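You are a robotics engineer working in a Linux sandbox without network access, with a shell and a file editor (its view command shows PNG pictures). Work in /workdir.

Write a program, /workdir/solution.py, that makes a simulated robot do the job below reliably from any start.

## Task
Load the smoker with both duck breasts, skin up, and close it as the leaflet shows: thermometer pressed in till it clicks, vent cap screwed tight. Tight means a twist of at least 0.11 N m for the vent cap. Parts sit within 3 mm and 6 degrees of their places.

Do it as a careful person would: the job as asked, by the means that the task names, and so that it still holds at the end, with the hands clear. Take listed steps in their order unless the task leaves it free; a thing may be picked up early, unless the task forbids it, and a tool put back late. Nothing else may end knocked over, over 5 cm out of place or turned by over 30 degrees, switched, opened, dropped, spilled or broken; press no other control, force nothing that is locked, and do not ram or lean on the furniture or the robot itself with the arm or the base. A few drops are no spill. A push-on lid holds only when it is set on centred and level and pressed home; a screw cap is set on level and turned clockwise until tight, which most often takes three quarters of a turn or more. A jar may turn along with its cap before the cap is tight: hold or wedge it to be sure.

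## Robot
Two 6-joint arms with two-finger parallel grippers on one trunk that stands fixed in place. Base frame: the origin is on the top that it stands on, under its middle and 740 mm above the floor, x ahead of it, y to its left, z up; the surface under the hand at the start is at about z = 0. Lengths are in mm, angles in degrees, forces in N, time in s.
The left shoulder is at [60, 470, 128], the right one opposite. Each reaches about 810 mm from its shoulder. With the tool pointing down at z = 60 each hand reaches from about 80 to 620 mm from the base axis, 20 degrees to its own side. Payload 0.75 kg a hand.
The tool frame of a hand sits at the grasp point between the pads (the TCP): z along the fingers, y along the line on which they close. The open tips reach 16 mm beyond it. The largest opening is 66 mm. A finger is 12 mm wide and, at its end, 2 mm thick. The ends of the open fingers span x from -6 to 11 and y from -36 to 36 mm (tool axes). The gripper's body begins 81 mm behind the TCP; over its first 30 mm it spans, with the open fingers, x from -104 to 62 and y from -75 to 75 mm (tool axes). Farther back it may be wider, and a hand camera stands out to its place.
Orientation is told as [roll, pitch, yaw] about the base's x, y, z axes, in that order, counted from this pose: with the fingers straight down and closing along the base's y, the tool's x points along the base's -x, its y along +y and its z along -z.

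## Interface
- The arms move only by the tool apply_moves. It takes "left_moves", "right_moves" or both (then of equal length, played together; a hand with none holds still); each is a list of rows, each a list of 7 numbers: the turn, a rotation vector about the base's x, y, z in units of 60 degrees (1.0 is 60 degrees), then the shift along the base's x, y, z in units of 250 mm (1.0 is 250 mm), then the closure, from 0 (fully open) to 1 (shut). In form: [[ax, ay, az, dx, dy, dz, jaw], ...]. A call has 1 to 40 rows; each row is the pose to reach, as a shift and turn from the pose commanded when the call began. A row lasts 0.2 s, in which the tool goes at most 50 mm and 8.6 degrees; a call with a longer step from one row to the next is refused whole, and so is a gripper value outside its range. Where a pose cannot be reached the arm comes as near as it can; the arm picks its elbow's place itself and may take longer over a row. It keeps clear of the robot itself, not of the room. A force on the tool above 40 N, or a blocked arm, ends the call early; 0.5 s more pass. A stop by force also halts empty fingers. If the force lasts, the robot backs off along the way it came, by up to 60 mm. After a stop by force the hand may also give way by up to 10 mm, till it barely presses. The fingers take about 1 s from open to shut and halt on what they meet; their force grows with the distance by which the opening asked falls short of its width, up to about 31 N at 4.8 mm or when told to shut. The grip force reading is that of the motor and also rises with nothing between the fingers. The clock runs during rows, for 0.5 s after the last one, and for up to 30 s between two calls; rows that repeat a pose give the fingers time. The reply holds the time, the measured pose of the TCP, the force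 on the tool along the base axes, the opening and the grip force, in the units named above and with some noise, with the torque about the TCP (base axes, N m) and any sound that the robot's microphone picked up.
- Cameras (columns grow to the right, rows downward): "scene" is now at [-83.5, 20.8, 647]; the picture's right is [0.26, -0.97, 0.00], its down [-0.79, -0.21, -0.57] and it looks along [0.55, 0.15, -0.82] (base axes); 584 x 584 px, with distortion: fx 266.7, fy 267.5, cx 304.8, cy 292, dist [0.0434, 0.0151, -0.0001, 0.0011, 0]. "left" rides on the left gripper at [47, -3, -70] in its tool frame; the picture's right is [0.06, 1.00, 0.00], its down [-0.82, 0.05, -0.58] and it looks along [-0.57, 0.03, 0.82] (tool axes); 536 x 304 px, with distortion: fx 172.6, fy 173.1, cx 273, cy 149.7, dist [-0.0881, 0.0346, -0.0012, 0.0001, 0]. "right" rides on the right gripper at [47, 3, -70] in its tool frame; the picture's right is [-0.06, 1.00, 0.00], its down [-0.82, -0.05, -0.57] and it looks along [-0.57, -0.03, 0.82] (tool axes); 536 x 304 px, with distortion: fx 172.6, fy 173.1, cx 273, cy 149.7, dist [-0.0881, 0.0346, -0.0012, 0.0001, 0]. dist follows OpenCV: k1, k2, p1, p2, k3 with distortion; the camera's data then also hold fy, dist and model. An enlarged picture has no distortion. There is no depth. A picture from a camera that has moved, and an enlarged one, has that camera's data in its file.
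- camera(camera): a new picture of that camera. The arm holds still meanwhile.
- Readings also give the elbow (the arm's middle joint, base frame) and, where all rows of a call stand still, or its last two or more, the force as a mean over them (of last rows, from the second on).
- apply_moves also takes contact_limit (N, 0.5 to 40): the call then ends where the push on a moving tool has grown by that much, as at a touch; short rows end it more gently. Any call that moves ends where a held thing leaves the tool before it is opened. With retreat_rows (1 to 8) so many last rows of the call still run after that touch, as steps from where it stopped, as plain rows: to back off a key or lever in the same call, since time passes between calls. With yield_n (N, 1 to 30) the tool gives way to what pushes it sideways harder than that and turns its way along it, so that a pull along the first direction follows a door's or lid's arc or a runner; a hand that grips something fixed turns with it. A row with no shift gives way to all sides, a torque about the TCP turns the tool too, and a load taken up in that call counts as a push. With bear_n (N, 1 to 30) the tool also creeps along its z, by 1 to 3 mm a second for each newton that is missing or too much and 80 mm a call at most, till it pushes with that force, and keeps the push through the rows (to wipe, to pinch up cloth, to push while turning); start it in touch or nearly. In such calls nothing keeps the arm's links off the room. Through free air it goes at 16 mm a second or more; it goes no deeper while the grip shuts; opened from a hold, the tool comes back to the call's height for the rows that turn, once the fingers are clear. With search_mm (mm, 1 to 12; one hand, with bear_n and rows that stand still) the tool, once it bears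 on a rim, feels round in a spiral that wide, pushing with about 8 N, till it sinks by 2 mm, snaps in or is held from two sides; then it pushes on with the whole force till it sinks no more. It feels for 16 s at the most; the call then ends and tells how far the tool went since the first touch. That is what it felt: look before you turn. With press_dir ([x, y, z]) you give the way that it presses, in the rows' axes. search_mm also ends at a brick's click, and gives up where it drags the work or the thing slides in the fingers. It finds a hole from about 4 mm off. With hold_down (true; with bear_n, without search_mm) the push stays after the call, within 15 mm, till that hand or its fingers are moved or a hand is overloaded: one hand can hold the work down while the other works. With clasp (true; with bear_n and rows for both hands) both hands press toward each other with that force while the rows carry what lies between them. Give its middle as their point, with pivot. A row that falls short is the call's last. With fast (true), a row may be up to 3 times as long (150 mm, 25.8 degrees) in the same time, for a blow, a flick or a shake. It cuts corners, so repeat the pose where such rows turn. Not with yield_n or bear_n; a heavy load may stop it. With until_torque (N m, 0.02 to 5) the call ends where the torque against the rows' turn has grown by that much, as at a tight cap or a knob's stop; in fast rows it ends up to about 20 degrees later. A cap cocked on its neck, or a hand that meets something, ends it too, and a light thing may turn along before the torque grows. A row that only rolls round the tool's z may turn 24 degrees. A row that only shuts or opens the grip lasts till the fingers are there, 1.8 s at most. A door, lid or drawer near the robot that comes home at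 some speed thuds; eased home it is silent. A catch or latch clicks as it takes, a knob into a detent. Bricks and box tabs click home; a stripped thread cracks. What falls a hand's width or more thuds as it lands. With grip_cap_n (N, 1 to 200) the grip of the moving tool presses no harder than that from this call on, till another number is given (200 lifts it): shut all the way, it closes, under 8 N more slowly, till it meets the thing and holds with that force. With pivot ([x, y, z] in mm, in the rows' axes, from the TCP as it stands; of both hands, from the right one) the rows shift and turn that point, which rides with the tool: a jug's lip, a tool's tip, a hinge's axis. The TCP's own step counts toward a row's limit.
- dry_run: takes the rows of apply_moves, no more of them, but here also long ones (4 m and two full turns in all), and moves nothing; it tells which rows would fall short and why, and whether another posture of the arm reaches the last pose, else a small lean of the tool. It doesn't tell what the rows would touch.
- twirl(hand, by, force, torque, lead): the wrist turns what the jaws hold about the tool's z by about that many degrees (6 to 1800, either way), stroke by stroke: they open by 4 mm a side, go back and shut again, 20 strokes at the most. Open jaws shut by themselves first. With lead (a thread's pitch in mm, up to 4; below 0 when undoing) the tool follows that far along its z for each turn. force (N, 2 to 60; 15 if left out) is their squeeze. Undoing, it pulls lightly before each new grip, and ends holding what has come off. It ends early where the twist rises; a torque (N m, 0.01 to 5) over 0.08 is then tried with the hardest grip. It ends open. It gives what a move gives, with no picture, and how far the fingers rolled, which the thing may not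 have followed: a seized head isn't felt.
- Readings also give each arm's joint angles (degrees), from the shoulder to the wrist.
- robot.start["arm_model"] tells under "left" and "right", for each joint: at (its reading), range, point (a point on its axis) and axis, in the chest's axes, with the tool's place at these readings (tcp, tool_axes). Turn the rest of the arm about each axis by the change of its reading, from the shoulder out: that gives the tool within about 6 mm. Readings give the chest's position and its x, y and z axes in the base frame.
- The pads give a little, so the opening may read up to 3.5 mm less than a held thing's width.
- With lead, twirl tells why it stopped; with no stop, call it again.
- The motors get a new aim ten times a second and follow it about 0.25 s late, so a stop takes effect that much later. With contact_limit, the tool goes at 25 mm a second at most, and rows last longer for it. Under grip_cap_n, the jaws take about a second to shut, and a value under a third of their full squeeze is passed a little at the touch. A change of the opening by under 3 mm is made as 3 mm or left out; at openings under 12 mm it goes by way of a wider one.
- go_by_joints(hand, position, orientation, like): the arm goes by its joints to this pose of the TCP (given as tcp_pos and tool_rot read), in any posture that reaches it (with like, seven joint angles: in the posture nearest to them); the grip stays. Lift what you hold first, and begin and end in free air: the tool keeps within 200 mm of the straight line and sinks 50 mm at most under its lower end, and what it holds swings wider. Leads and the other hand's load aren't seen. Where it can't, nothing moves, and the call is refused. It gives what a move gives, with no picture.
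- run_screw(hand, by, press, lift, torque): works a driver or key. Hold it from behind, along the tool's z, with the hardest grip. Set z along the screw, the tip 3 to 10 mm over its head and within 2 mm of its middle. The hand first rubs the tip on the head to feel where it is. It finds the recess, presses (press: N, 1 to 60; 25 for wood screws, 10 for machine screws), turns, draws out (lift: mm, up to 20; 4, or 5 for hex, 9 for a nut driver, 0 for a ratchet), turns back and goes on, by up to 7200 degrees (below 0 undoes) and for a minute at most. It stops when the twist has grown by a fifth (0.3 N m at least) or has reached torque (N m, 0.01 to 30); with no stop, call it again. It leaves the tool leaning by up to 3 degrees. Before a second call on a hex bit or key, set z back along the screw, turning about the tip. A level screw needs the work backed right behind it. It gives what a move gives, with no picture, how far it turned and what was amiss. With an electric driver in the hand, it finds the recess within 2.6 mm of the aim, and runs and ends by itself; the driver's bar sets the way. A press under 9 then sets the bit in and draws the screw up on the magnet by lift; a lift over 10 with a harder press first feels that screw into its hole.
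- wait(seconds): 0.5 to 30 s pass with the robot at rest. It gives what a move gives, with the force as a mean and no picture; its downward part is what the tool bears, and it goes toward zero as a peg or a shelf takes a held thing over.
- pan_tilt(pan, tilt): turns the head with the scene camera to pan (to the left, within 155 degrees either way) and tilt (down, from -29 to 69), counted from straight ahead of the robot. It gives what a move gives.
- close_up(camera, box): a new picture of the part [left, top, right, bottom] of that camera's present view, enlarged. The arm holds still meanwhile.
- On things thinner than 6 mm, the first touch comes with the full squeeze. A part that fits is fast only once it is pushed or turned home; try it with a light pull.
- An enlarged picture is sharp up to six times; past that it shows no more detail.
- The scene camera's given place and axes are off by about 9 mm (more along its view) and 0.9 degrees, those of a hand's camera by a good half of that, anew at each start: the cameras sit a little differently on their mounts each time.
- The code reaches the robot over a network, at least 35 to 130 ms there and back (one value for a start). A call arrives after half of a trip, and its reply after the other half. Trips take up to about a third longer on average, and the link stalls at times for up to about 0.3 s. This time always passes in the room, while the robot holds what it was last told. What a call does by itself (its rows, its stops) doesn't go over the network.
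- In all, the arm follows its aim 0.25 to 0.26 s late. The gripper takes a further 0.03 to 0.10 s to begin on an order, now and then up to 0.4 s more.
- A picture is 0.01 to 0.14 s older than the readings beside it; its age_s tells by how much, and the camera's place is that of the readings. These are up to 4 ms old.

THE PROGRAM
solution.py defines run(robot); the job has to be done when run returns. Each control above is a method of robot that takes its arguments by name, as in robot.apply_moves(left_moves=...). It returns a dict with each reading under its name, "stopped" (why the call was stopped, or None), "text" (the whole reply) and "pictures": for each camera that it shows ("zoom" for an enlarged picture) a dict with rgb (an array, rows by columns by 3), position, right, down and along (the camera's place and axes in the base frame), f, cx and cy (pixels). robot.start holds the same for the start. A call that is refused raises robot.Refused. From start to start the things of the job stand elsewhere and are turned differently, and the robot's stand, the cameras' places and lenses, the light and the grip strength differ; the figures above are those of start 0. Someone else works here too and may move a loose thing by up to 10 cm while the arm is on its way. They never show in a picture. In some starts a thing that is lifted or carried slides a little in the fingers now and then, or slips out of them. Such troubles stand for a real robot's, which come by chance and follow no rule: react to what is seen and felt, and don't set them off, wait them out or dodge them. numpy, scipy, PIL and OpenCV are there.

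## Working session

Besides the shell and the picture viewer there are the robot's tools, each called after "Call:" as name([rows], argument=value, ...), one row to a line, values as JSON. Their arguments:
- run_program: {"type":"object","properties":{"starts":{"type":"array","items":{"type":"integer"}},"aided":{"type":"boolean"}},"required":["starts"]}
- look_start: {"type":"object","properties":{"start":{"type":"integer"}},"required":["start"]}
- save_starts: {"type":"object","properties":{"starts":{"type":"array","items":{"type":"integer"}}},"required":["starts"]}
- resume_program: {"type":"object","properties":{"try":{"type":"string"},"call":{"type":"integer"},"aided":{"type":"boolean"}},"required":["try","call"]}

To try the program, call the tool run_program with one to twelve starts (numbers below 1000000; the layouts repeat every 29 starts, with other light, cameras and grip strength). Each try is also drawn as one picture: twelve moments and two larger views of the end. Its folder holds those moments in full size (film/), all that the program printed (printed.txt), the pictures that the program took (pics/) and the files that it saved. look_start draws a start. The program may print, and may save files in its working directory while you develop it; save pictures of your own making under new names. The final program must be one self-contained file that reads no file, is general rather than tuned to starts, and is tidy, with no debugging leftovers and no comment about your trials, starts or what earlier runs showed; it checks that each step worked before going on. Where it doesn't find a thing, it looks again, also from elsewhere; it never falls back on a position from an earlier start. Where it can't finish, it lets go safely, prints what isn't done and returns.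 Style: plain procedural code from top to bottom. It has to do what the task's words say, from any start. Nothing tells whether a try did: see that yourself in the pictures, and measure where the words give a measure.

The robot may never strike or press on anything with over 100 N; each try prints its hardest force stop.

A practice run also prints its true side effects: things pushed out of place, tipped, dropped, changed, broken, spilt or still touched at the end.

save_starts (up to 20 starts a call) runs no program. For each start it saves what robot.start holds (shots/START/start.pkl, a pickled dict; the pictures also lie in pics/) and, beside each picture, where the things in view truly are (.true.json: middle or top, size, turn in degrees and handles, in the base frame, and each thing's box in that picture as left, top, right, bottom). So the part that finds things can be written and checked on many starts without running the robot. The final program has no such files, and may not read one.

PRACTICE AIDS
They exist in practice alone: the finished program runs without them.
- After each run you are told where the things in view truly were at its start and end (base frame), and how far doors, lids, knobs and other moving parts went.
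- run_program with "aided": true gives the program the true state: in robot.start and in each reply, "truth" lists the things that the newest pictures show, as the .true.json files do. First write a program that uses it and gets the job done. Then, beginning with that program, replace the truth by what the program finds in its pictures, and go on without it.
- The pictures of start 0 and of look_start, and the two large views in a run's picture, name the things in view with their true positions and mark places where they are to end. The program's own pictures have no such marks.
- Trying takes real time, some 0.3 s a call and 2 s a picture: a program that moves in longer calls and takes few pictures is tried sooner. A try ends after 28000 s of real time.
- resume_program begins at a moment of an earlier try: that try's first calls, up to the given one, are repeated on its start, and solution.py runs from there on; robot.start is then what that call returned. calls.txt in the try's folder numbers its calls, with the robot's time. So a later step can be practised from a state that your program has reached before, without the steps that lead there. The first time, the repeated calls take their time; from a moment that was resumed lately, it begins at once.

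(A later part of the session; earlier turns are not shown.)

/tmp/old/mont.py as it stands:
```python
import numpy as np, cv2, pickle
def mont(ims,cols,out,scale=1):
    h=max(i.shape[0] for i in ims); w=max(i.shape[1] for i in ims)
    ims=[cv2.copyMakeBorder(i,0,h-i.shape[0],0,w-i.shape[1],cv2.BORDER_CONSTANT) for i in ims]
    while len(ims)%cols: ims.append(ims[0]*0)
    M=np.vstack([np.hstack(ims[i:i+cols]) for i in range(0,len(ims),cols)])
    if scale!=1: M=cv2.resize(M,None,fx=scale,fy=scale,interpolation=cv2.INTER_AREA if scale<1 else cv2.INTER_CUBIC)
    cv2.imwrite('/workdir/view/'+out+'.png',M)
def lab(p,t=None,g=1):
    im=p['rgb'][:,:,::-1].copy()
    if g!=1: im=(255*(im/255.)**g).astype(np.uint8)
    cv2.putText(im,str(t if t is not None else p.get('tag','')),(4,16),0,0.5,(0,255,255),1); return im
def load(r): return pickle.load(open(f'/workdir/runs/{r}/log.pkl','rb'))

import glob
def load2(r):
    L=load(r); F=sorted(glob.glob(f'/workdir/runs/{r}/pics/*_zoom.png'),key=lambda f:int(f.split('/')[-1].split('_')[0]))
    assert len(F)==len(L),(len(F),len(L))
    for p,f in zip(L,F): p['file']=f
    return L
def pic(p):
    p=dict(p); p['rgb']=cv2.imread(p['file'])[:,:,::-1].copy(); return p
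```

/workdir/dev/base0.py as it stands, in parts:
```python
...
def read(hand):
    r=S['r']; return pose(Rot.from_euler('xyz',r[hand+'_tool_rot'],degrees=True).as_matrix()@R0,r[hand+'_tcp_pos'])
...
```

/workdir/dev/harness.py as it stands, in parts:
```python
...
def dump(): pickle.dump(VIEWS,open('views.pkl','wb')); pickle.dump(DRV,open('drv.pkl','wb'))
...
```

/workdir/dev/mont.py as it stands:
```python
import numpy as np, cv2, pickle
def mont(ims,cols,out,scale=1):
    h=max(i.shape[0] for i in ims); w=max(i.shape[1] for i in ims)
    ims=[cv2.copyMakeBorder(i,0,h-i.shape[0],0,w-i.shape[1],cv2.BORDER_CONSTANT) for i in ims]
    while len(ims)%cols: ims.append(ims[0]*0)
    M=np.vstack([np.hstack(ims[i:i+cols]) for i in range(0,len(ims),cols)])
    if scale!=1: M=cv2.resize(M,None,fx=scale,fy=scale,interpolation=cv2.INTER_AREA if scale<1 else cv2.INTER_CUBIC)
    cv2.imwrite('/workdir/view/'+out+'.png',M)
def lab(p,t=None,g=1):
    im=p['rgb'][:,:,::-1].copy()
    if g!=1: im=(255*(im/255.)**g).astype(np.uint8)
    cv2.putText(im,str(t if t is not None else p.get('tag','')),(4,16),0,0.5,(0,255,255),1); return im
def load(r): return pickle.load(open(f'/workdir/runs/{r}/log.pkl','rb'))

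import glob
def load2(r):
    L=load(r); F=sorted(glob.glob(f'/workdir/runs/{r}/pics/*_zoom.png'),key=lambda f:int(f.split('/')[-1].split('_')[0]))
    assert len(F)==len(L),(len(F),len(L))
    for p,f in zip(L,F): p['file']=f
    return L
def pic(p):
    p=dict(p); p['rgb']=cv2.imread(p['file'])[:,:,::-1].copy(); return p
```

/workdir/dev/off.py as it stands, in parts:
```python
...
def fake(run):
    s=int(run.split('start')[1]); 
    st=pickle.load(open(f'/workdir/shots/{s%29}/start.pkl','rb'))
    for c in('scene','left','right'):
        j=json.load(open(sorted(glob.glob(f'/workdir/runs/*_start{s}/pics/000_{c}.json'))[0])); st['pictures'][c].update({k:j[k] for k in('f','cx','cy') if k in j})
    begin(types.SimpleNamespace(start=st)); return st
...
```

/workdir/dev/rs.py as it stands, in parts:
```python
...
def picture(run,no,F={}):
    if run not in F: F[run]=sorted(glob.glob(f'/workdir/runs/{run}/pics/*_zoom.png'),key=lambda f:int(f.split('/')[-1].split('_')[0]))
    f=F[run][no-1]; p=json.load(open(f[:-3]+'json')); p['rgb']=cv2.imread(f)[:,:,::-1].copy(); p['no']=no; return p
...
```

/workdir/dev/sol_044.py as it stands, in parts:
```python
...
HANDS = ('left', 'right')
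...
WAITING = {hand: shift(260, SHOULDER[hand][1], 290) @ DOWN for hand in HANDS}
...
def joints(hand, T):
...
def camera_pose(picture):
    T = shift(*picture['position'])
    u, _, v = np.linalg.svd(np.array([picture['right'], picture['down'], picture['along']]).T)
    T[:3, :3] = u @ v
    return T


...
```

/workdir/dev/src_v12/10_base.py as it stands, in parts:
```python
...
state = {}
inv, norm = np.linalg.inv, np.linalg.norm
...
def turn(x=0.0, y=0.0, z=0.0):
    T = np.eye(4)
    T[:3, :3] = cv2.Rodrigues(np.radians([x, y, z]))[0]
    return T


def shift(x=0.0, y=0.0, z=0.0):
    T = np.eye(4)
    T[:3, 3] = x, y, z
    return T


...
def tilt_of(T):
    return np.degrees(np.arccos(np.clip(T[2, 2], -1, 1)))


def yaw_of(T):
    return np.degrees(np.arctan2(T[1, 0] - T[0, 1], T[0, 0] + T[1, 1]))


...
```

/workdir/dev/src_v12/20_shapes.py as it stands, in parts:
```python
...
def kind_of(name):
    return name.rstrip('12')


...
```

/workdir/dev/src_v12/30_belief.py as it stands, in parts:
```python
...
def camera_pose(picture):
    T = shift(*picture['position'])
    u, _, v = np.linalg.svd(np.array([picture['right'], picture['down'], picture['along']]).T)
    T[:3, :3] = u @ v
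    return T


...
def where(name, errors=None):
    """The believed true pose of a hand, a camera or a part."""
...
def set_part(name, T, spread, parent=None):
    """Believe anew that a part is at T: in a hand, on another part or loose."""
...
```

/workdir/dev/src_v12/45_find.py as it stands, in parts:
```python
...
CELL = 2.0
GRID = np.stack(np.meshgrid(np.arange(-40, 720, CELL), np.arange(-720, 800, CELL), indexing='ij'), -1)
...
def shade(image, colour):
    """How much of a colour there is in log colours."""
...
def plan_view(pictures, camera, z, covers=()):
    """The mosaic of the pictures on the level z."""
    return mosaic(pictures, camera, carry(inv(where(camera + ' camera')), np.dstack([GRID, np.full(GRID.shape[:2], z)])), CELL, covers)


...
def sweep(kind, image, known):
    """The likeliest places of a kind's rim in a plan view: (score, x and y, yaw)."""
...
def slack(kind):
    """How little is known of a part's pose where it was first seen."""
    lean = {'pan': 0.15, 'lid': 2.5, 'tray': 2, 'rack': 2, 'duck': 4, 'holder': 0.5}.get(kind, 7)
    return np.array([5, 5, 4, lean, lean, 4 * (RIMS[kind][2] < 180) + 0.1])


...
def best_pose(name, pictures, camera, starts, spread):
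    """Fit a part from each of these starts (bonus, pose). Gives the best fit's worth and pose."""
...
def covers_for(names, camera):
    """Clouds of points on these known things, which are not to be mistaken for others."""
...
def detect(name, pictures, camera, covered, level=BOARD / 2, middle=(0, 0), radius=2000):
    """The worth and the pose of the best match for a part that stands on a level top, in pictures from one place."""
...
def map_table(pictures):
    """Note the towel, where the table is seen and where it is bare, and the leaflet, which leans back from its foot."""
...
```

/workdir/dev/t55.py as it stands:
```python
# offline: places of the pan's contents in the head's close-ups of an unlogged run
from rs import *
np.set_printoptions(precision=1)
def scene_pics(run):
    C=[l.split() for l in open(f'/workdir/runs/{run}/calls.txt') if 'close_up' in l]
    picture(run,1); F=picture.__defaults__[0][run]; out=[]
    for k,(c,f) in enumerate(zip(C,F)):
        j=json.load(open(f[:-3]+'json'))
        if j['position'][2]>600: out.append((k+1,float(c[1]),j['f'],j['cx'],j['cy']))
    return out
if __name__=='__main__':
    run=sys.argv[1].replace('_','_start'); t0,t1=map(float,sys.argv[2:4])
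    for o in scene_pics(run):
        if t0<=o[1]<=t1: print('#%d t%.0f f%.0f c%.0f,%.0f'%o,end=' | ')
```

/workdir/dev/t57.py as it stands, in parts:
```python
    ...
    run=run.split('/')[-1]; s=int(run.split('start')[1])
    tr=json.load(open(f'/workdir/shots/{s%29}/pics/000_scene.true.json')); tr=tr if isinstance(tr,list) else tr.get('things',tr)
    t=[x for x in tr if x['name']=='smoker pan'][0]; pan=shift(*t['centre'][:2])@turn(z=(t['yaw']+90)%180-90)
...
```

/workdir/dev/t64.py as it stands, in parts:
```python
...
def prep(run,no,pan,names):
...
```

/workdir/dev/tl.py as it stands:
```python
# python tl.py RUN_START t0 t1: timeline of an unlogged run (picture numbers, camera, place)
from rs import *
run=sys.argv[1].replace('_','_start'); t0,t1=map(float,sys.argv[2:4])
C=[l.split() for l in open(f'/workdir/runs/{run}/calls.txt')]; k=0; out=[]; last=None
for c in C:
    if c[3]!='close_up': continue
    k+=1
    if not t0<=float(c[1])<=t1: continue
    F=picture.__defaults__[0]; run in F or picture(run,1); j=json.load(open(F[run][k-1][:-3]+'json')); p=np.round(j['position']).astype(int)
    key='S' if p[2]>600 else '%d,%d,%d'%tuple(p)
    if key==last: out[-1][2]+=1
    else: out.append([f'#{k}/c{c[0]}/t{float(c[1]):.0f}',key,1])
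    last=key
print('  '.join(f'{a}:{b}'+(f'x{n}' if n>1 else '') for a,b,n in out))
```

```bash
cd /workdir/dev; cat t64.py | head -40; cat rs.py | head -60; sed -n '/^def survey/,/^def sweep/p' prog.py; grep -n "^RIMS\|^MARKS\|^NEAR_EDGE\|NEAR_EDGE,\|^GRID\|^CELL\|^SMALL" -A3 prog.py | head -50; sed -n '/^def robot_mask/,/^def edge_candidates/p' prog.py
```

```text
from t56 import *
from t55 import scene_pics
np.set_printoptions(precision=2)
def slide(name,before,picture,spacing=1.0,r=1.5):
    kind,T=kind_of(name),inv(where('scene camera'))@where(name)
    points=samples(picture,EDGES[kind],SOLIDS[kind],screens_for(name,'scene camera'),T)[0]
    steps=np.array(list(itertools.product(range(-5,6),range(-5,6),[0])))*spacing
    def patches(pictures,steps):
        cloud=(points[:,None]+r*BALL).reshape(-1,1,3)+steps
        light=mosaic(pictures,'scene',carry(T,cloud),1)[0].mean(2).T.reshape(len(steps),len(points),-1)
        light=light-light.mean(2,keepdims=True)
        return light/np.hypot(norm(light,axis=2,keepdims=True),0.1)
    score=(patches(before,np.zeros((1,3)))*patches([picture],steps)).sum(2).mean(1)
    far=norm(steps-steps[score.argmax()],axis=1)>1.5
    return steps[score.argmax()][:2],round(score.max(),2),round(score[far].max(),2),round(score[60],2)
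def prep(run,no,pan,names):
    st=fake(run); state['reply']=dict(st); p=picture(run,no); state['head']=camera_pose(p)
    for h in HANDS: state['q'][h]=joints(h,WAITING[h])
    T=inv(camera_pose(p))@pan
    for sp in ([10,10,8,1,1,4],[3,3,3,.5,.5,1]):
        c,_,s=fit([(p,EDGES['pan'])],T,np.diag(sp),SOLIDS['pan']); T=T@twist(sp*c)
    set_part('pan',camera_pose(p)@T,[1]*6)
    for n,(x,z) in {'tray':(0,30.4),'rack':(0,34.4),'duck1':(-50,62),'duck2':(50,62)}.items():
        if n in names: set_part(n,where('pan')@shift(x,0,z),[1]*6,'pan')
    return p
if __name__=='__main__':
    run='043_start470'; pan=shift(337,217)@turn(z=34)
    for b,no,names,n in ((271,298,'tray rack','tray'),(234,298,'tray rack','tray'),(379,402,'tray rack','tray'),(343,402,'tray rack','tray'),(271,402,'tray rack','tray'),(408,448,'tray rack duck1','rack'),(301,448,'tray rack duck1','rack'),(471,503,'tray rack duck1 duck2','rack'),(471,503,'tray rack duck1 duck2','duck1'),(471,503,'tray rack duck1 duck2','tray')):
        p=prep(run,no,pan,names.split()); t=time.time(); print(b,no,n,*slide(n,[picture(run,b+k) for k in range(8)],p),round(time.time()-t,2))
# restore a pickled state of a run
from off import *
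def restore(run,tag):
    f=sorted(glob.glob(f'/workdir/runs/{run}/state_{tag}*.pkl'),key=len)[0]; S=pickle.load(open(f,'rb')); fake(run); args=S.pop('args',None); state.update(S); return args
def picture(run,no,F={}):
    if run not in F: F[run]=sorted(glob.glob(f'/workdir/runs/{run}/pics/*_zoom.png'),key=lambda f:int(f.split('/')[-1].split('_')[0]))
    f=F[run][no-1]; p=json.load(open(f[:-3]+'json')); p['rgb']=cv2.imread(f)[:,:,::-1].copy(); p['no']=no; return p
def why(name,inverted=False,top=12):
    src=where(name); wide,narrow=(gripper_cloud(w) for w in grip_of(name,np.eye(4)@DOWN)[2:]); out=[]
    for h in HANDS:
        for g,e in grasps(kind_of(name),inverted):
            T=src@g; s=max(strain(h,p) for p in (T,shift(z=hover_height(name,src))@T,T@shift(z=-45)))
            if s==np.inf or tilt_of(T@DOWN)>75: continue
            c=clearance(h,wide,[T@shift(z=-z) for z in (0,20,45)]+[shift(z=30)@T],[name],[(BULK[kind_of(name)],src)])
            out.append((c.min(),h,tilt_of(T@DOWN),tilt_of(g@DOWN),s,c,T[:3,3]))
    for o in sorted(out,key=lambda o:-o[0])[:top]: print(o[1],'tool tilt %.0f lean %.0f strain %.1f'%o[2:5],o[5],o[6])
def why2(name,inverted=False,top=8):
    src=where(name); wide=gripper_cloud(grip_of(name,DOWN)[2]); out=[]
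    for h in HANDS:
        for g,e in grasps(kind_of(name),inverted,True):
            T=src@g; s=max(strain(h,p) for p in (T,shift(z=hover_height(name,src))@T,T@shift(z=-45)))
            if s==np.inf: continue
            poses=[T@shift(z=-z) for z in (0,20,45)]+[shift(z=30)@T]; ex=[(BULK[kind_of(name)],src),pan_wall(T)]
            out.append((clearance(h,wide,poses,[name],ex).min(),h,T,g,poses,ex))
    for c,h,T,g,poses,ex in sorted(out,key=lambda o:-o[0])[:top]:
        per=np.array([clearance(h,p[None],poses,[name],ex) for p in wide]); i,j=np.unravel_index(per.argmin(),per.shape)
        print(h,'c %.1f tool tilt %.0f'%(c,tilt_of(T@DOWN)),g[:3,3],'worst',wide[i],j,'pan frame',carry(inv(where('pan'))@poses[j],wide[i,:3]))
def survey():
    """Enlarged pictures of the whole table from the head."""
    lens = state['lens']['scene']
    ends = np.array([(x, y, z) for x, z in ((-10, 0), (FAR_EDGE, 70)) for y in (-680, 780)])
    pixels = np.clip(project(lens, carry(inv(where('scene camera')), ends)), 0, lens['rgb'].shape[1::-1])
    size = 0.75 * lens['f']
    starts = [np.linspace(low, high - size, int((high - low) / (0.85 * size)) + 1) for low, high in zip(pixels.min(0), pixels.max(0))]
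    return [snap('scene', [x, y, x + size, y + size]) for y in starts[1] for x in starts[0]]


def shade(image, colour):
    """How much of a colour there is in log colours."""
    r, g, b = np.moveaxis(image, -1, 0)
    glare = 0.2 * (g > np.log(268))
    ramps = {'grey': (0.25 - np.ptp(image, axis=-1)) / 0.15, 'green': (g - np.maximum(r, b) - 0.1) / 0.12,
             'yellow': (np.minimum(r, g) - b + glare - 0.26) / 0.2, 'blue': (b - np.maximum(r, g) - 0.1) / 0.1,
             'red': (r - g - 0.3) / 0.3}
    ramps['steel'] = np.minimum(ramps['grey'], (g - 4.3) / 0.4)
    return np.clip(ramps[colour], 0, 1) if colour in ramps else g if colour == 'light' else image.min(-1)


def mosaic(pictures, camera, seen, cell, covers=()):
    """The pictures' log colours at a grid of points (camera frame), and where they show neither the robot, the towel nor the covers."""
    total, weight = np.zeros(seen.shape, np.float32), np.zeros(seen.shape[:2], np.float32)
    for picture in pictures:
        mask = robot_mask(picture, camera, covers)
        x, y = cv2.split(project(picture, seen).astype(np.float32))
        share = np.clip(np.minimum(np.minimum(x, mask.shape[1] - 1 - x), np.minimum(y, mask.shape[0] - 1 - y)), 0, 40)
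        share *= (seen[..., 2] > 40) & (cv2.remap(mask, x, y, cv2.INTER_NEAREST) == FAR)
        image = cv2.remap(np.log(cv2.blur(picture['rgb'], (3, 3)).astype(np.float32) + 20), x, y, cv2.INTER_LINEAR)
        both = (share > 0) & (weight > 0)
        if both.sum() > 100:
            image += np.median(total[both] / weight[both, None] - image[both], 0)
        total += image * share[..., None]
        weight += share
    image = total / np.maximum(weight, 1e-6)[..., None]
    return image, (weight > 0) & ~towel_in(image, cell)


def plan_view(pictures, camera, z, covers=()):
    """The mosaic of the pictures on the level z."""
    return mosaic(pictures, camera, carry(inv(where(camera + ' camera')), np.dstack([GRID, np.full(GRID.shape[:2], z)])), CELL, covers)


def edge_field(image, known, former=None):
    """The edges' directions as doubled angles, each as long as its edge is clear. Those of a former image are left out."""
    def slopes_of(layers):
        return cv2.Sobel(layers, -1, 0, 1, scale=1 / 8) + 1j * cv2.Sobel(layers, -1, 1, 0, scale=1 / 8)

    slopes = slopes_of(image)
    field = (slopes ** 2).mean(2) * cv2.erode(known.astype(np.uint8), np.ones((3, 3), np.uint8))
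    if former is not None:
        field *= norm(slopes_of(image - former), axis=2) > 0.55 * norm(slopes, axis=2)
    return (np.dstack([field.real, field.imag]) / (abs(field) + 0.035 ** 2)[..., None]).astype(np.float32)


def peaks(scores, grid, spacing):
    """The five highest scores that are this far apart: (score, place, index)."""
    found = []
    for _ in range(5):
        i = np.unravel_index(scores.argmax(), scores.shape)
        found.append((scores[i], grid[i], i))
        scores[norm(grid - grid[i], axis=2) < spacing] = -9
    return found


def sweep(kind, image, known):
677:CELL = 2.0
678:GRID = np.stack(np.meshgrid(np.arange(-40, 720, CELL), np.arange(-720, 800, CELL), indexing='ij'), -1)
679-BOARD = 9.0
680:NEAR_EDGE, FAR_EDGE = -20, 620
681-ROBOT_PARTS = [(True, 0, 0, 50, 50, -99, 700, 0),
682-               *[(True, 50, y, r, r, -99, top, 0) for y in (-470, 470) for r, top in ((110, 180), (95, 280))]]
683-# Per kind: the height and the outline of its rim, the step of the search in yaw, its colour and that one's weight.
684:RIMS = {'pan': (93, frame(119, 81.5, 0), 3, 'grey', 0.1), 'lid': (10, frame(120, 82.5, 0), 3, 'green', 1.0),
685-        'tray': (12, frame(112, 74.3, 0), 3, 'grey', 0.1), 'rack': (24, EDGES['rack'][:128], 3, 'grey', 0.0),
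686-        'duck': (14, oval(27.5, 0, 64, b=61, power=2.3), 9, 'light', 0.6), 'cup': (15, oval(26.7, 0), 180, 'grey', 0.1),
687-        'puck': (19, oval(23.4, 0), 180, 'yellow', 0.6), 'cap': (16, oval(15.8, 0), 180, 'yellow', 0.6),
--
690:MARKS = {'lid': ('red', oval(6.5, 17, 8, GROMMET), 0.7, 0.25), 'cup': ('grey', oval(14, 5, 12), 0.7, 0.25),
691-         'puck': ('yellow', oval(16, 9.5, 24), 0.45, 0.45), 'cap': ('yellow', oval(12.5, 10, 16), 0.4, 0.45),
692-         'thermometer': ('steel', np.vstack([line((0, 0, 3), (0, 0, 35), 6), oval(14, 45, 12)]), 0.7, 0.35)}
693-LEANS = {'cup': 14, 'puck': 18, 'cap': 26}
694:SMALL = ('duck1', 'duck2', *ROUND)
695-FALLEN_SLACK = np.array([9.0, 9.0, 12.0, 7.0, 7.0, 4.0])
696-
697-
--
1005:SMALLEST_STEP = np.array([0.05, 0.06, 0.06, 0.1, 0.1, 0.1])
1006-
1007-
1008-def note_command(hand, q):
def robot_mask(picture, camera, covers=()):
    """For each pixel, from which depth on the robot or these clouds of points fill it."""
    mask, lumps = np.full(picture['rgb'].shape[:2], FAR, np.float32), list(covers)
    view = inv(where(camera + ' camera'))
    for hand in HANDS:
        tool = where(hand)
        width = state['reply'][hand + '_width']
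        lumps += [carry(tool, finger) for finger in fingers(width) + fingers(width, CARRIAGE)]
        if hand != camera:
            elbow, wrist, _ = links(hand, state['q'][hand])
            bones = SHOULDER[hand] * [1, 1, 0], SHOULDER[hand], elbow[:3, 3], wrist[:3, 3], carry(tool, np.array([0, 0, -130]))
            lumps += [carry(tool, corners(solid)) for solid in GRIPPER]
            lumps += [np.vstack([a + BALL * r, b + BALL * r]) for a, b, r in zip(bones, bones[1:], (70, 45, 48, 48))]
    for points in sorted((carry(view, lump) for lump in lumps), key=lambda points: -points[:, 2].min()):
        ahead = points[points[:, 2] > 5]
        if len(ahead) > 2:
            cv2.fillConvexPoly(mask, cv2.convexHull(np.clip(project(picture, ahead), -2e4, 2e4).astype(np.int32)), points[:, 2].min())
    return cv2.erode(mask, np.ones((7, 7), np.uint8))


def towel_in(image, cell):
    """Where an image of log colours, with pixels of about this size, shows the striped blue towel."""
    towel = (shade(image, 'blue') > 0.5).astype(np.uint8)
    for operation, size in ((cv2.MORPH_OPEN, 6), (cv2.MORPH_CLOSE, 18)):
        towel = cv2.morphologyEx(towel, operation, np.ones((int(size / cell) | 1,) * 2, np.uint8))
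    return towel > 0


def add_mask(picture, camera):
    """Mark what the robot and the towel hide in a picture."""
    if 'mask' not in picture:
        picture['mask'] = robot_mask(picture, camera) * ~towel_in(np.log(cv2.blur(picture['rgb'], (5, 5)) + np.float32(20)), 0.7)


def edge_candidates(picture, pixels, normals, reach):
```

```bash
cd /workdir/dev; python tl.py 044_487 0 100 | cut -c1-1500; python - <<'E'
from t55 import scene_pics
print([(n,round(t),round(f),round(cx),round(cy)) for n,t,f,cx,cy in scene_pics('044_start487') if n<40 or 200<n<232])
E
sed -n 1,8p ../runs/044_start487/calls.txt | cut -c1-200; awk '$2>780 && $2<915' ../runs/044_start487/calls.txt | cut -c1-110 | grep -v close_up
```

```text
#1/c4/t5:217,467,357x4  #5/c10/t9:217,-467,357x4  #9/c15/t11:Sx17  #26/c33/t66:314,96,270  #27/c35/t69:280,29,243  #28/c39/t83:304,-54,271  #29/c41/t86:262,15,248  #30/c44/t96:Sx8
[(9, 11, 789, 829, 282), (10, 11, 784, 508, 282), (11, 12, 785, 151, 282), (12, 12, 787, -195, 282), (13, 12, 807, 848, 20), (14, 12, 793, 511, 24), (15, 12, 790, 150, 25), (16, 12, 805, -204, 20), (17, 14, 1520, 211, 345), (18, 19, 1577, -428, 434), (19, 22, 1574, 1097, 303), (20, 25, 1659, 1000, 578), (21, 26, 1662, -551, 91), (22, 56, 1650, 780, 211), (23, 57, 1634, -131, 197), (24, 58, 1651, 739, 451), (25, 60, 1654, -770, 78), (30, 96, 792, 833, 272), (31, 96, 788, 509, 272), (32, 96, 789, 150, 272), (33, 96, 791, -198, 272), (34, 96, 806, 848, 26), (35, 96, 793, 511, 29), (36, 97, 790, 150, 30), (37, 97, 805, -204, 26), (201, 370, 792, 833, 272), (202, 370, 788, 509, 272), (203, 370, 789, 150, 272), (204, 370, 791, -198, 272), (205, 370, 806, 848, 26), (206, 370, 793, 511, 29), (207, 370, 790, 150, 30), (208, 370, 805, -204, 26), (209, 370, 1535, 207, 331), (210, 370, 1577, -431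, 434), (211, 371, 1634, -131, 197), (212, 371, 1672, -781, 72), (213, 396, 1635, 216, 476), (218, 423, 792, 833, 272), (219, 423, 788, 509, 272), (220, 423, 789, 150, 272), (221, 423, 791, -198, 272), (222, 423, 806, 848, 26), (223, 423, 793, 511, 29), (224, 423, 790, 150, 30), (225, 424, 805, -204, 26), (226, 424, 1535, 207, 331), (227, 424, 1577, -431, 434), (228, 424, 1634, -131, 197), (229, 424, 1672, -781, 72), (230, 454, 1635, 216, 476)]
1 1.6 s go_by_joints
2 3.3 s go_by_joints
3 4.7 s apply_moves
4 4.8 s close_up
5 4.8 s close_up
6 7.2 s apply_moves
7 7.3 s close_up
8 7.4 s close_up
503 783.7 s apply_moves
505 785.6 s apply_moves
506 787.6 s apply_moves
507 790.9 s apply_moves
508 792.9 s apply_moves
509 796.6 s apply_moves
510 797.5 s go_by_joints
524 834.8 s apply_moves
525 836.5 s apply_moves
527 851.1 s apply_moves
528 853.7 s apply_moves
530 855.6 s apply_moves
531 857.6 s apply_moves
532 861.0 s apply_moves
533 863.1 s apply_moves
534 867.4 s apply_moves
535 868.2 s go_by_joints
549 893.7 s apply_moves
550 895.0 s apply_moves
551 896.8 s apply_moves
553 905.2 s apply_moves
554 909.5 s apply_moves
555 910.5 s apply_moves
557 912.2 s apply_moves
559 913.6 s apply_moves
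```

```bash
cd /workdir/dev; cat off.py | head -40; cat > t68.py <<'E'
from t64 import *
import time
run='044_start487'
p=prep(run,17,shift(349,35)@turn(z=7),[])
P=[picture(run,k) for k in range(9,17)]
state['head']=camera_pose(P[0]); state['reply']['left_width']=state['reply']['right_width']=66
print(where('pan')[:3,3])
map_table(P); print(state['fixtures']['leaflet'][1][:3,3], state['fixtures']['leaflet'][0])
for name in ('lid','tray','rack','duck1','duck2'):
    w,T=detect(name,P,'scene',[*state['poses'],'leaflet']); print(name,round(w,2),T[:3,3],yaw_of(T),tilt_of(T))
    if name!='duck2': set_part(name,T,slack(kind_of(name)))
image,known=plan_view(P,'scene',18.5,covers_for([*state['poses'],'leaflet'],'scene'))
print(sweep('duck',image,known))
print(best_pose('duck2',P,'scene',[(0,shift(140,-150,0)@turn(z=3))],slack('duck')+[5,5,0,0,0,0]))
im=np.clip(np.exp(image)-20,0,255)*(.35+.65*known[...,None]); cv2.imwrite('/workdir/view/a.png',cv2.resize(im[::-1,::-1,::-1].astype(np.uint8),None,fx=1.6,fy=1.6))
E
timeout 300 python t68.py
```

```text
# offline helpers
import os; os.environ['OMP_NUM_THREADS']=os.environ['OPENBLAS_NUM_THREADS']='1'
import sys,pickle,time,types,glob,json
import numpy as np, cv2
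import prog as P
from prog import *
from mont import mont,lab,load,load2,pic
np.set_printoptions(precision=1,suppress=True,linewidth=200)
NAMES={'smoker pan':'pan','steel cup':'cup','oak chip puck':'puck','drip tray':'tray','wire rack':'rack','duck breast':'duck','smoker lid':'lid','dial thermometer':'thermometer','vent cap':'cap'}
def truepose(t,az=None):
    R=turn(z=t['yaw'])
    if t['tilt']>170: R=R@turn(x=180)
    return shift(*t['centre'])@R@shift(z=-t['size'][2]/2)
def truths(tr):
    out={}
    for t in tr:
        n=NAMES.get(t['name'])
        if n=='duck': n='duck2' if 'duck1' in out else 'duck1'
        if n: out[n]=t
    return out
def overlay(p,kind,T,screens=(),im=None,col=(0,0,255),sc=1,g=.7,edges=None):
    if im is None: im=cv2.resize((255*(p['rgb'][:,:,::-1]/255.)**g).astype(np.uint8),None,fx=sc,fy=sc,interpolation=cv2.INTER_CUBIC)
    _,px,_=samples(p,P.EDGES[kind] if edges is None else edges,P.SOLIDS.get(kind,()),screens,T)
    for u in px: cv2.circle(im,tuple(np.round(((u+.5)*sc-.5)*8).astype(int)),8,col,-1,cv2.LINE_AA,3)
    return im
def fake(run):
    s=int(run.split('start')[1]); 
    st=pickle.load(open(f'/workdir/shots/{s%29}/start.pkl','rb'))
    for c in('scene','left','right'):
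        j=json.load(open(sorted(glob.glob(f'/workdir/runs/*_start{s}/pics/000_{c}.json'))[0])); st['pictures'][c].update({k:j[k] for k in('f','cx','cy') if k in j})
    begin(types.SimpleNamespace(start=st)); return st
def enter(p):
    state['reply']=p['r']
    for h in HANDS: note_joints(h,joints(h,read_pose(p['r'],h)))
    if p['cam']=='scene': state['head']=camera_pose(p)
    else: note_joints(p['cam'],joints(p['cam'],camera_pose(p)@inv(state['mount'][p['cam']])))
def plot(panels,out='a',W=1200,H=170,grid=0.5):
    ims=[]
    for series in panels:
        im=np.full((H,W,3),255,np.uint8); al=np.concatenate([np.ravel(s) for s in series]); lo,hi=np.nanmin(al),np.nanmax(al); lo-=.05*(hi-lo)+1e-6; hi+=.05*(hi-lo)
[360.25  31.02  -8.2 ]
[-32.  91.   0.] [(False, 40.0, 0.0, 45, np.float64(606.0), 0, 92, 0.0), (False, 70.66666666666667, 0.0, 45, np.float64(606.0), 92, 184, 0.0), (False, 101.33333333333334, 0.0, 45, np.float64(606.0), 184, 276, 0.0)]
lid 0.74 [ 488.24 -299.91    4.69] 70.05184830998888 0.5860823585961158
tray 0.62 [306.58 459.13   3.52] 86.67334195060823 1.7845321075050928
rack 0.64 [471.98 453.4    0.82] 89.62855968621624 0.9337974574402557
duck1 0.78 [ 288.78 -309.53    5.15] 87.13356947679806 1.68197287528154
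duck2 0.32 [562.06 212.32   7.89] 173.9270670131004 5.582874779329005
[(np.float64(0.7070749998092651), array([556., 216.]), np.float64(171.0)), (np.float64(0.6735259294509888), array([ 592., -120.]), np.float64(72.0)), (np.float64(0.5884194374084473), array([ 620., -128.]), np.float64(81.0)), (np.float64(0.5856806039810181), array([ 540., -700.]), np.float64(81.0)), (np.float64(0.5635503530502319), array([ 512., -700.]), np.float64(90.0))]
(np.float64(0.7126223406699762), array([[   0.99,   -0.1 ,    0.03,  140.82],
       [   0.1 ,    0.99,   -0.04, -145.24],
       [  -0.02,    0.05,    1.  ,   -2.17],
       [   0.  ,    0.  ,    0.  ,    1.  ]]))
```

View /workdir/view/a.png

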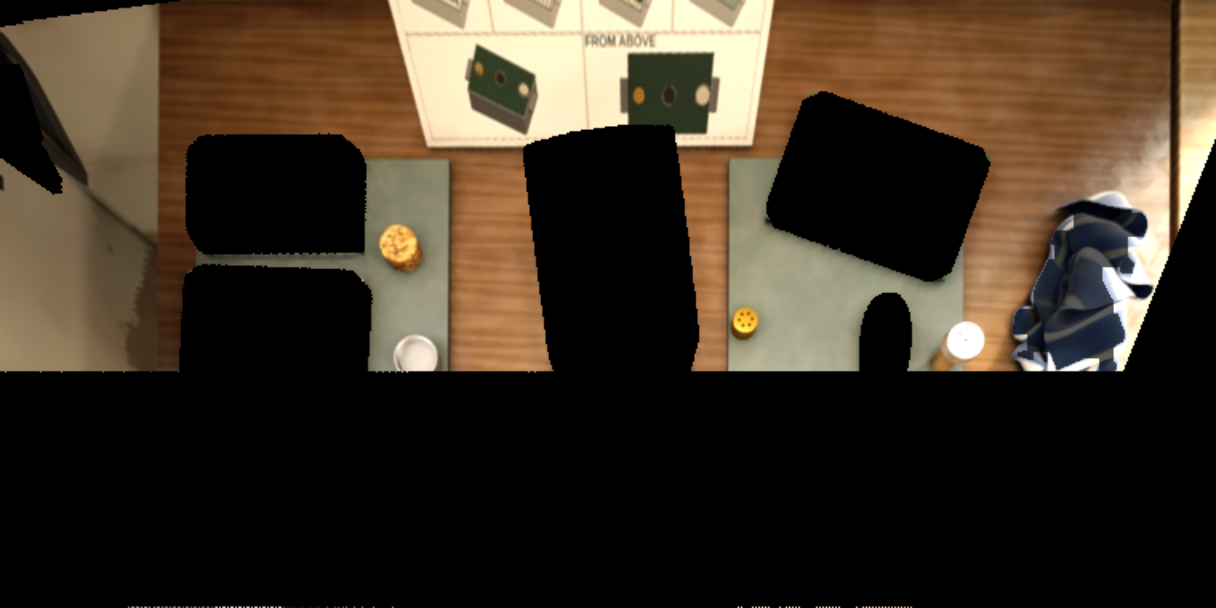

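```bash
cd /workdir/dev; grep -n "leaflet" prog.py; python - <<'E'
import json,glob
for s in range(29):
    tr=json.load(open(f'/workdir/shots/{s}/pics/000_scene.true.json')); tr=tr if isinstance(tr,list) else tr.get('things',tr)
    print(s,[(t['centre'],t['size'],t['yaw']) for t in tr if 'leaflet' in t['name']])
E
```

```text
1:"""Loads the stovetop smoker and closes it in the order that its leaflet shows.
984:    """Note the towel, where the table is seen and where it is bare, and the leaflet, which leans back from its foot."""
996:    state['fixtures']['leaflet'] = steps, shift(foot, ends.mean())
1498:    worth, T = detect(top, pictures, camera, ['leaflet'], SEATS['lid'][2] * (top == 'lid'), *near)
1533:    if 'leaflet' not in state['fixtures']:
1541:        matches = [detect(name, pictures, 'scene', [*state['poses'], 'leaflet'])]
1550:            worth, T = hunt(name, pictures, 'scene', TABLE_AREAS, 110, [*state['poses'], 'leaflet'], former)
1555:        worth, T = detect('holder', pictures, 'scene', [*state['poses'], 'leaflet'], BOARD)
0 [([643.0, 220.0, 133.0], [420.0, 193.0, 265.0], -90.0)]
1 [([641.0, 5.0, 133.0], [420.0, 193.0, 265.0], -91.0)]
2 [([651.0, 86.0, 133.0], [420.0, 193.0, 265.0], -90.0)]
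3 [([648.0, 229.0, 133.0], [420.0, 193.0, 265.0], -89.0)]
4 [([646.0, 106.0, 133.0], [420.0, 193.0, 265.0], -90.0)]
5 [([593.0, -24.0, 133.0], [420.0, 193.0, 265.0], -91.0)]
6 [([652.0, 222.0, 133.0], [420.0, 193.0, 265.0], -90.0)]
7 [([648.0, 131.0, 133.0], [420.0, 193.0, 265.0], -90.0)]
8 [([643.0, 17.0, 133.0], [420.0, 193.0, 265.0], -90.0)]
9 []
10 [([643.0, 20.0, 133.0], [420.0, 193.0, 265.0], -90.0)]
11 [([651.0, 9.0, 133.0], [420.0, 193.0, 265.0], -90.0)]
12 [([643.0, 20.0, 133.0], [420.0, 193.0, 265.0], -90.0)]
13 [([643.0, 20.0, 133.0], [420.0, 193.0, 265.0], -90.0)]
14 [([644.0, 31.0, 133.0], [420.0, 193.0, 265.0], -90.0)]
15 [([643.0, 220.0, 133.0], [420.0, 193.0, 265.0], -90.0)]
16 [([642.0, 140.0, 133.0], [420.0, 193.0, 265.0], -90.0)]
17 [([643.0, 20.0, 133.0], [420.0, 193.0, 265.0], -90.0)]
18 [([650.0, 147.0, 133.0], [420.0, 193.0, 265.0], -89.0)]
19 [([646.0, 36.0, 133.0], [420.0, 193.0, 265.0], -89.0)]
20 [([647.0, 132.0, 133.0], [420.0, 193.0, 265.0], -88.0)]
21 [([649.0, 123.0, 133.0], [420.0, 193.0, 265.0], -90.0)]
22 [([643.0, 120.0, 133.0], [420.0, 193.0, 265.0], -90.0)]
23 [([643.0, 70.0, 133.0], [420.0, 193.0, 265.0], -90.0)]
24 [([652.0, -11.0, 133.0], [420.0, 193.0, 265.0], -90.0)]
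25 [([643.0, 120.0, 133.0], [420.0, 193.0, 265.0], -90.0)]
26 [([644.0, 57.0, 133.0], [420.0, 193.0, 265.0], -90.0)]
27 [([641.0, -27.0, 133.0], [420.0, 193.0, 265.0], -90.0)]
28 [([648.0, -37.0, 133.0], [420.0, 193.0, 265.0], -91.0)]
```

```bash
cd /workdir/dev; stat -c '%y %z %n' ../runs ../runs/044_start464 ../runs/044_start487 ../runs/044_start487/film.png ../runs/043_start459 ../runs/043_start485/film.png sol_043.py sol_044.py; cat > t69.py <<'E'
# offline: cache the first survey's plan view of each run
from t64 import *
out={}
runs=sorted(d.split('/')[-1] for d in glob.glob('/workdir/runs/0[2-4]*_start*') if int(d.split('/')[-1][:3]) in (28,30,31,34,38,39,43,44))
for run in runs[int(sys.argv[1])::2]:
    try:
        s=int(run.split('start')[1]); tr=json.load(open(f'/workdir/shots/{s%29}/pics/000_scene.true.json')); tr=tr if isinstance(tr,list) else tr.get('things',tr)
        t=[x for x in tr if x['name']=='smoker pan'][0]; pan=shift(*t['centre'][:2])@turn(z=t['yaw'])
        lf=[x['centre'][:2] for x in tr if 'leaflet' in x['name']] or [[648,266]]
        nos=[]
        for k in range(9,30):
            p=picture(run,k)
            if p['position'][2]>600 and 700<p['f']<900: nos.append(p)
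            elif nos: break
        st=fake(run); state['reply']=dict(st); state['head']=camera_pose(nos[0])
        for h in HANDS: state['q'][h]=joints(h,WAITING[h])
        set_part('pan',pan,[1]*6)
        image,known=plan_view(nos,'scene',0,covers_for(['pan'],'scene'))
        out[run]=(image.astype(np.float16),known,lf[0])
    except Exception as e: print(run,repr(e))
pickle.dump(out,open(f'/tmp/plans{sys.argv[1]}.pkl','wb')); print(len(out))
E
(timeout 280 python t69.py 0 & timeout 280 python t69.py 1; wait)
```

```text
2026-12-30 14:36:43.094825453 +0000 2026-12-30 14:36:43.094825453 +0000 ../runs
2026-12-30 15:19:34.390709979 +0000 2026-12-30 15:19:34.390709979 +0000 ../runs/044_start464
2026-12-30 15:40:31.630653517 +0000 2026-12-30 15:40:31.630653517 +0000 ../runs/044_start487
1970-01-01 00:00:00.000000000 +0000 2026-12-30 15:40:31.526653522 +0000 ../runs/044_start487/film.png
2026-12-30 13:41:35.366973999 +0000 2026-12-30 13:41:35.366973999 +0000 ../runs/043_start459
1970-01-01 00:00:00.000000000 +0000 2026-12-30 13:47:34.986957849 +0000 ../runs/043_start485/film.png
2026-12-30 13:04:01.410924880 +0000 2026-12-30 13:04:01.410924880 +0000 sol_043.py
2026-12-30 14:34:43.960614966 +0000 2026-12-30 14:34:43.960614966 +0000 sol_044.py
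47
47
```

```bash
cd /workdir/dev; cat > t70.py <<'E'
from off import *
D={**pickle.load(open('/tmp/plans0.pkl','rb')),**pickle.load(open('/tmp/plans1.pkl','rb'))}
def old(image,known):
    white, far = shade(image, 'white') * (shade(image, 'grey') > 0), known & (GRID[..., 0] > 580)
    _, labels = cv2.connectedComponents((known & (white > np.percentile(white[far], 90) - 0.25)).astype(np.uint8))
    cells = GRID[labels == np.bincount(labels[far & (labels > 0)]).argmax()]
    foot = np.percentile(cells[:, 0], 1)
    ends = np.percentile(cells[cells[:, 0] < foot + 40, 1], [0, 100])
    return foot,ends.mean(),np.ptp(ends)
def new(image,known):
    white, rows, half = shade(image, 'white'), int(8 / CELL), int(210 / CELL)
    def mean(size,anchor):
        total, count = (cv2.blur(np.float32(layer), size, anchor=anchor, borderType=cv2.BORDER_CONSTANT) for layer in (white * known, known))
        return total / np.maximum(count, 1e-3), count
    (a,na),(b,nb)=mean((1,rows),(0,0)),mean((1,rows),(0,rows-1))
    step=np.clip(a-b,-0.4,0.4)*(np.minimum(na,nb)>0.9)
    s=cv2.blur(step,(2*half+1,3))*(GRID[...,0]>400)
    i=np.unravel_index(s.argmax(),s.shape); best=s[i]; s[norm(GRID-GRID[i],axis=2)<25]=0; s[abs(GRID[...,0]-GRID[i][0])<12]*=abs(GRID[...,1]-GRID[i][1])[abs(GRID[...,0]-GRID[i][0])<12]>300
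    return *GRID[i],best,s.max()
if __name__=='__main__':
  for run,(im,kn,lf) in sorted(D.items()):
    im=im.astype(np.float32); o=old(im,kn); n=new(im,kn)
    print(run,int(run.split('start')[1])%29,'old %.0f %.0f %.0f'%(o[0]-lf[0]+96,o[1]-lf[1],o[2]),'| new %.0f %.0f  %.2f %.2f'%(n[0]-lf[0]+96,n[1]-lf[1],n[2],n[3]))
E
python t70.py
```

```text
028_start319 0 old 19 19 446 | new 17 6  0.40 0.23
028_start321 2 old 17 -9 434 | new 135 24  0.14 0.13
028_start322 3 old -6 14 430 | new -20 563  0.21 0.18
028_start324 5 old 13 -2 444 | new 195 -664  0.35 0.25
028_start325 6 old 12 31 446 | new 12 32  0.32 0.20
028_start328 9 old 4 27 438 | new 2 18  0.34 0.19
028_start329 10 old 33 -3 446 | new 31 -10  0.40 0.16
028_start334 15 old 19 12 444 | new 17 0  0.38 0.14
028_start336 17 old 3 0 436 | new 3 -172  0.16 0.14
028_start339 20 old -7 11 434 | new -13 242  0.22 0.15
028_start344 25 old -3 5 430 | new -7 0  0.20 0.14
028_start347 28 old -26 0 422 | new 138 -683  0.36 0.30
030_start378 1 old 1 2 434 | new -1 1  0.28 0.15
030_start380 3 old 18 31 436 | new 12 549  0.26 0.24
030_start381 4 old 18 17 446 | new 18 6  0.29 0.20
030_start384 7 old -12 0 426 | new 158 465  0.21 0.21
030_start385 8 old 13 4 438 | new 11 3  0.40 0.22
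030_start389 12 old -5 11 438 | new -7 10  0.20 0.14
030_start391 14 old 14 103 264 | new 16 21  0.17 0.13
030_start395 18 old 0 23 440 | new -2 15  0.40 0.20
030_start397 20 old 25 -5 442 | new 23 -12  0.31 0.22
030_start398 21 old -9 -3 432 | new -11 -7  0.39 0.16
030_start400 23 old -7 -8 436 | new -9 -8  0.16 0.14
030_start403 26 old -20 7 436 | new 154 -443  0.23 0.17
031_start406 0 old -9 7 434 | new -13 0  0.40 0.14
031_start408 2 old -5 0 432 | new 107 -34  0.14 0.13
031_start411 5 old 1 6 436 | new 183 402  0.27 0.27
031_start412 6 old 4 23 434 | new 2 14  0.31 0.16
031_start415 9 old -4 5 426 | new -4 0  0.34 0.16
031_start416 10 old 15 10 444 | new 13 4  0.40 0.14
031_start417 11 old 1 6 426 | new -1 5  0.33 0.13
031_start419 13 old 17 -7 434 | new 13 -8  0.20 0.19
031_start421 15 old -9 4 436 | new -11 -2  0.40 0.14
031_start422 16 old 22 14 444 | new 22 2  0.29 0.22
031_start423 17 old 11 -6 436 | new 7 -6  0.20 0.20
031_start425 19 old -22 6 424 | new -22 2  0.31 0.26
034_start436 1 old 33 8 450 | new 31 1  0.40 0.14
034_start438 3 old -4 -2 430 | new 158 -673  0.32 0.22
034_start439 4 old 0 15 434 | new -2 12  0.25 0.14
034_start442 7 old 4 9 436 | new 2 319  0.24 0.23
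034_start443 8 old 21 12 446 | new 17 13  0.40 0.25
034_start447 12 old 29 18 448 | new 27 24  0.26 0.22
034_start449 14 old -4 13 436 | new -6 9  0.15 0.14
034_start453 18 old 8 -1 440 | new 6 -7  0.40 0.23
034_start455 20 old 9 -1 446 | new 3 240  0.25 0.19
034_start456 21 old 17 -6 438 | new 17 -13  0.33 0.25
034_start457 22 old -1 7 430 | new -5 4  0.21 0.14
034_start458 23 old 21 -6 436 | new 19 -8  0.22 0.14
038_start1010 24 old 6 -15 440 | new 4 -11  0.26 0.14
038_start1011 25 old -5 -13 434 | new -9 -16  0.21 0.20
038_start1012 26 old 8 -5 436 | new 0 253  0.22 0.17
038_start1013 27 old 5 6 434 | new 3 7  0.40 0.16
038_start1014 28 old -4 18 434 | new -4 19  0.31 0.14
038_start438 3 old -4 -2 430 | new 158 -673  0.32 0.22
038_start439 4 old 0 15 434 | new -2 12  0.25 0.14
038_start449 14 old -4 13 436 | new -6 9  0.15 0.14
038_start453 18 old 8 -1 440 | new 6 -7  0.40 0.23
038_start455 20 old 9 -1 446 | new 3 240  0.25 0.19
039_start1162 2 old 11 -2 444 | new 7 296  0.18 0.14
039_start1164 4 old -8 -11 434 | new -10 -14  0.26 0.19
039_start1165 5 old -19 -6 420 | new 175 -696  0.38 0.28
039_start1166 6 old -14 15 430 | new 154 560  0.25 0.24
039_start1167 7 old -16 7 428 | new -18 3  0.20 0.14
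039_start1169 9 old 20 22 440 | new 18 14  0.37 0.20
039_start1170 10 old 15 -10 440 | new 15 -20  0.27 0.14
039_start1172 12 old -9 -9 438 | new -11 -8  0.18 0.14
039_start1175 15 old 3 5 438 | new 1 0  0.37 0.14
039_start1177 17 old -11 -8 432 | new -13 -8  0.19 0.16
039_start1179 19 old 0 6 432 | new -2 6  0.33 0.13
039_start1186 26 old -4 7 424 | new -8 1  0.20 0.14
043_start459 24 old 0 -8 434 | new -2 -7  0.25 0.14
043_start460 25 old 19 21 434 | new 17 16  0.39 0.24
043_start461 26 old -10 -1 424 | new -14 243  0.25 0.16
043_start462 27 old 17 10 438 | new 17 9  0.38 0.15
043_start463 28 old -4 13 432 | new -6 15  0.31 0.15
043_start466 2 old 1 8 440 | new -7 360  0.17 0.14
043_start469 5 old 17 -3 450 | new 203 -462  0.20 0.18
043_start470 6 old 20 9 454 | new 18 -8  0.35 0.26
043_start474 10 old 3 -2 432 | new 3 -2  0.36 0.21
043_start479 15 old 5 0 424 | new 3 -2  0.38 0.14
043_start483 19 old 14 5 442 | new 12 8  0.37 0.14
043_start485 21 old 19 13 440 | new 15 7  0.40 0.14
044_start464 0 old -1 2 436 | new -3 -4  0.38 0.14
044_start465 1 old -9 -3 436 | new -13 -3  0.26 0.14
044_start467 3 old -8 24 434 | new 158 -709  0.35 0.22
044_start468 4 old 8 -19 434 | new 6 -22  0.31 0.14
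044_start471 7 old 0 4 434 | new -2 -1  0.20 0.17
044_start473 9 old 10 15 438 | new 10 6  0.37 0.14
044_start475 11 old 5 -1 436 | new 3 1  0.34 0.13
044_start478 14 old -20 -6 426 | new 162 -533  0.40 0.19
044_start481 17 old 9 -15 438 | new 5 -16  0.19 0.16
044_start482 18 old -2 9 432 | new -4 5  0.37 0.14
044_start484 20 old 11 -9 450 | new 9 -4  0.28 0.21
044_start487 23 old -579 21 1202 | new 7 288  0.22 0.20
```

```bash
cd /workdir/dev; cat > t71.py <<'E'
from t70 import *
def place(mask,far):
    _, labels = cv2.connectedComponents(mask.astype(np.uint8))
    cells = GRID[labels == np.bincount(labels[far & (labels > 0)]).argmax()]
    foot = np.percentile(cells[:, 0], 1)
    ends = np.percentile(cells[cells[:, 0] < foot + 40, 1], [0, 100])
    return foot,ends.mean(),np.ptp(ends)
def A(image,known):
    white, far = shade(image, 'white'), known & (GRID[..., 0] > 580)
    return place(known & (white > np.percentile(white[far], 90) - 0.25),far)
def B(image,known):
    far = known & (GRID[..., 0] > 580)
    white = shade(image,'white')
    paper = np.median(image[far & (white >= np.percentile(white[far], 90))], 0)
    return place(known & (shade(image-paper,'grey')>0)&(white>paper.min()-.25),far)
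def C(image,known):
    far = known & (GRID[..., 0] > 580)
    white = shade(image,'white')-np.ptp(image,axis=2)
    paper = np.median(image[far & (white >= np.percentile(white[far], 90))], 0)
    return place(known & (shade(image-paper,'grey')>0.5)&(shade(image,'white')>paper.min()-.25),far)
def E(image,known):
    far = known & (GRID[..., 0] > 580)
    white = shade(image,'white')-np.ptp(image,axis=2)
    return place(known & (white > np.percentile(white[far], 90) - 0.3),far)
for f in (old,A,B,C,E):
    bad=[]; R=[]
    for run,(im,kn,lf) in sorted(D.items()):
        im=im.astype(np.float32); o=np.array(f(im,kn)); r=np.array([o[0]-lf[0]+96,o[1]-lf[1],o[2]-436]); d=abs(o-old(im,kn)).max(); R.append(d)
        if abs(r).max()>36: bad.append(f'{run[9:]}:{r.round()}')
    print(f.__name__,'diff to old',np.percentile(R,[50,90,97]),len(bad),*bad)
for g in (1.1,1.2,0.9,0.8):
  for f in (old,A,B,C,E):
    n=0
    for run,(im,kn,lf) in sorted(D.items()):
        im=np.log(np.clip((np.exp(im.astype(np.float32))-20)*np.float32([g**.5,1,g**-.5]),0,255)+20); o=np.array(f(im,kn)); n+=abs(np.array([o[0]-lf[0]+96,o[1]-lf[1],o[2]-436])).max()>36
    print(g,f.__name__,n,end=' | ')
  print()
E
python t71.py
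```

```text
old diff to old [0. 0. 0.] 2 391:[  14.  103. -172.] 487:[-579.   21.  766.]
A diff to old [0. 0. 0.] 1 391:[  14.  103. -172.]
B diff to old [0.  2.  2.8] 2 391:[  16.  102. -166.] 442:[   6.  119. -220.]
C diff to old [0.  2.  2.8] 2 391:[  16.  102. -166.] 442:[   6.  119. -220.]
E diff to old [0. 2. 2.] 1 391:[  16.  102. -166.]
1.1 old 7 | 1.1 A 1 | 1.1 B 2 | 1.1 C 3 | 1.1 E 2 | 
1.2 old 18 | 1.2 A 1 | 1.2 B 3 | 1.2 C 2 | 1.2 E 1 | 
0.9 old 3 | 0.9 A 3 | 0.9 B 3 | 0.9 C 2 | 0.9 E 1 | 
0.8 old 2 | 0.8 A 2 | 0.8 B 2 | 0.8 C 1 | 0.8 E 1 | 
```

```bash
cd /workdir/dev; python - <<'E'
p='src/45_find.py'
s=open(p).read()
old="    white, far = shade(image, 'white') * (shade(image, 'grey') > 0), known & (GRID[..., 0] > 580)\n"
new="    white, far = shade(image, 'white') - np.ptp(image, axis=2), known & (GRID[..., 0] > 580)\n"
if old in s:
    s=s.replace(old,new).replace("np.percentile(white[far], 90) - 0.25))","np.percentile(white[far], 90) - 0.3))")
    open(p,'w').write(s)
E
./build.sh; diff sol_044.py prog.py; timeout 200 python t68.py
```

```text
990,991c990,991
<     white, far = shade(image, 'white') * (shade(image, 'grey') > 0), known & (GRID[..., 0] > 580)
<     _, labels = cv2.connectedComponents((known & (white > np.percentile(white[far], 90) - 0.25)).astype(np.uint8))
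---
>     white, far = shade(image, 'white') - np.ptp(image, axis=2), known & (GRID[..., 0] > 580)
>     _, labels = cv2.connectedComponents((known & (white > np.percentile(white[far], 90) - 0.3)).astype(np.uint8))
[360.25  31.02  -8.2 ]
[558.  66.   0.] [(False, 40.0, 0.0, 45, np.float64(221.0), 0, 92, 0.0), (False, 70.66666666666667, 0.0, 45, np.float64(221.0), 92, 184, 0.0), (False, 101.33333333333334, 0.0, 45, np.float64(221.0), 184, 276, 0.0)]
lid 0.74 [ 488.24 -299.91    4.69] 70.05184830998888 0.5860823585961158
tray 0.61 [305.29 458.1    5.53] 87.41342704775172 0.32383877260584465
rack 0.64 [471.98 453.4    0.82] 89.62855968621624 0.9337974574402557
duck1 0.78 [ 288.78 -309.53    5.15] 87.13356947679806 1.68197287528154
duck2 0.71 [ 138.66 -143.76    3.22] 6.768489865416457 5.068982520089273
[(np.float64(0.9191149473190308), array([ 136., -144.]), np.float64(9.0)), (np.float64(0.5736710429191589), array([ 540., -700.]), np.float64(81.0)), (np.float64(0.5621959567070007), array([ 512., -700.]), np.float64(90.0)), (np.float64(0.5492734313011169), array([300., 268.]), np.float64(72.0)), (np.float64(0.5203401446342468), array([264., 284.]), np.float64(45.0))]
(np.float64(0.7126435963999224), array([[   0.99,   -0.1 ,    0.03,  140.82],
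       [   0.1 ,    0.99,   -0.04, -145.24],
       [  -0.02,    0.05,    1.  ,   -2.17],
       [   0.  ,    0.  ,    0.  ,    1.  ]]))
```

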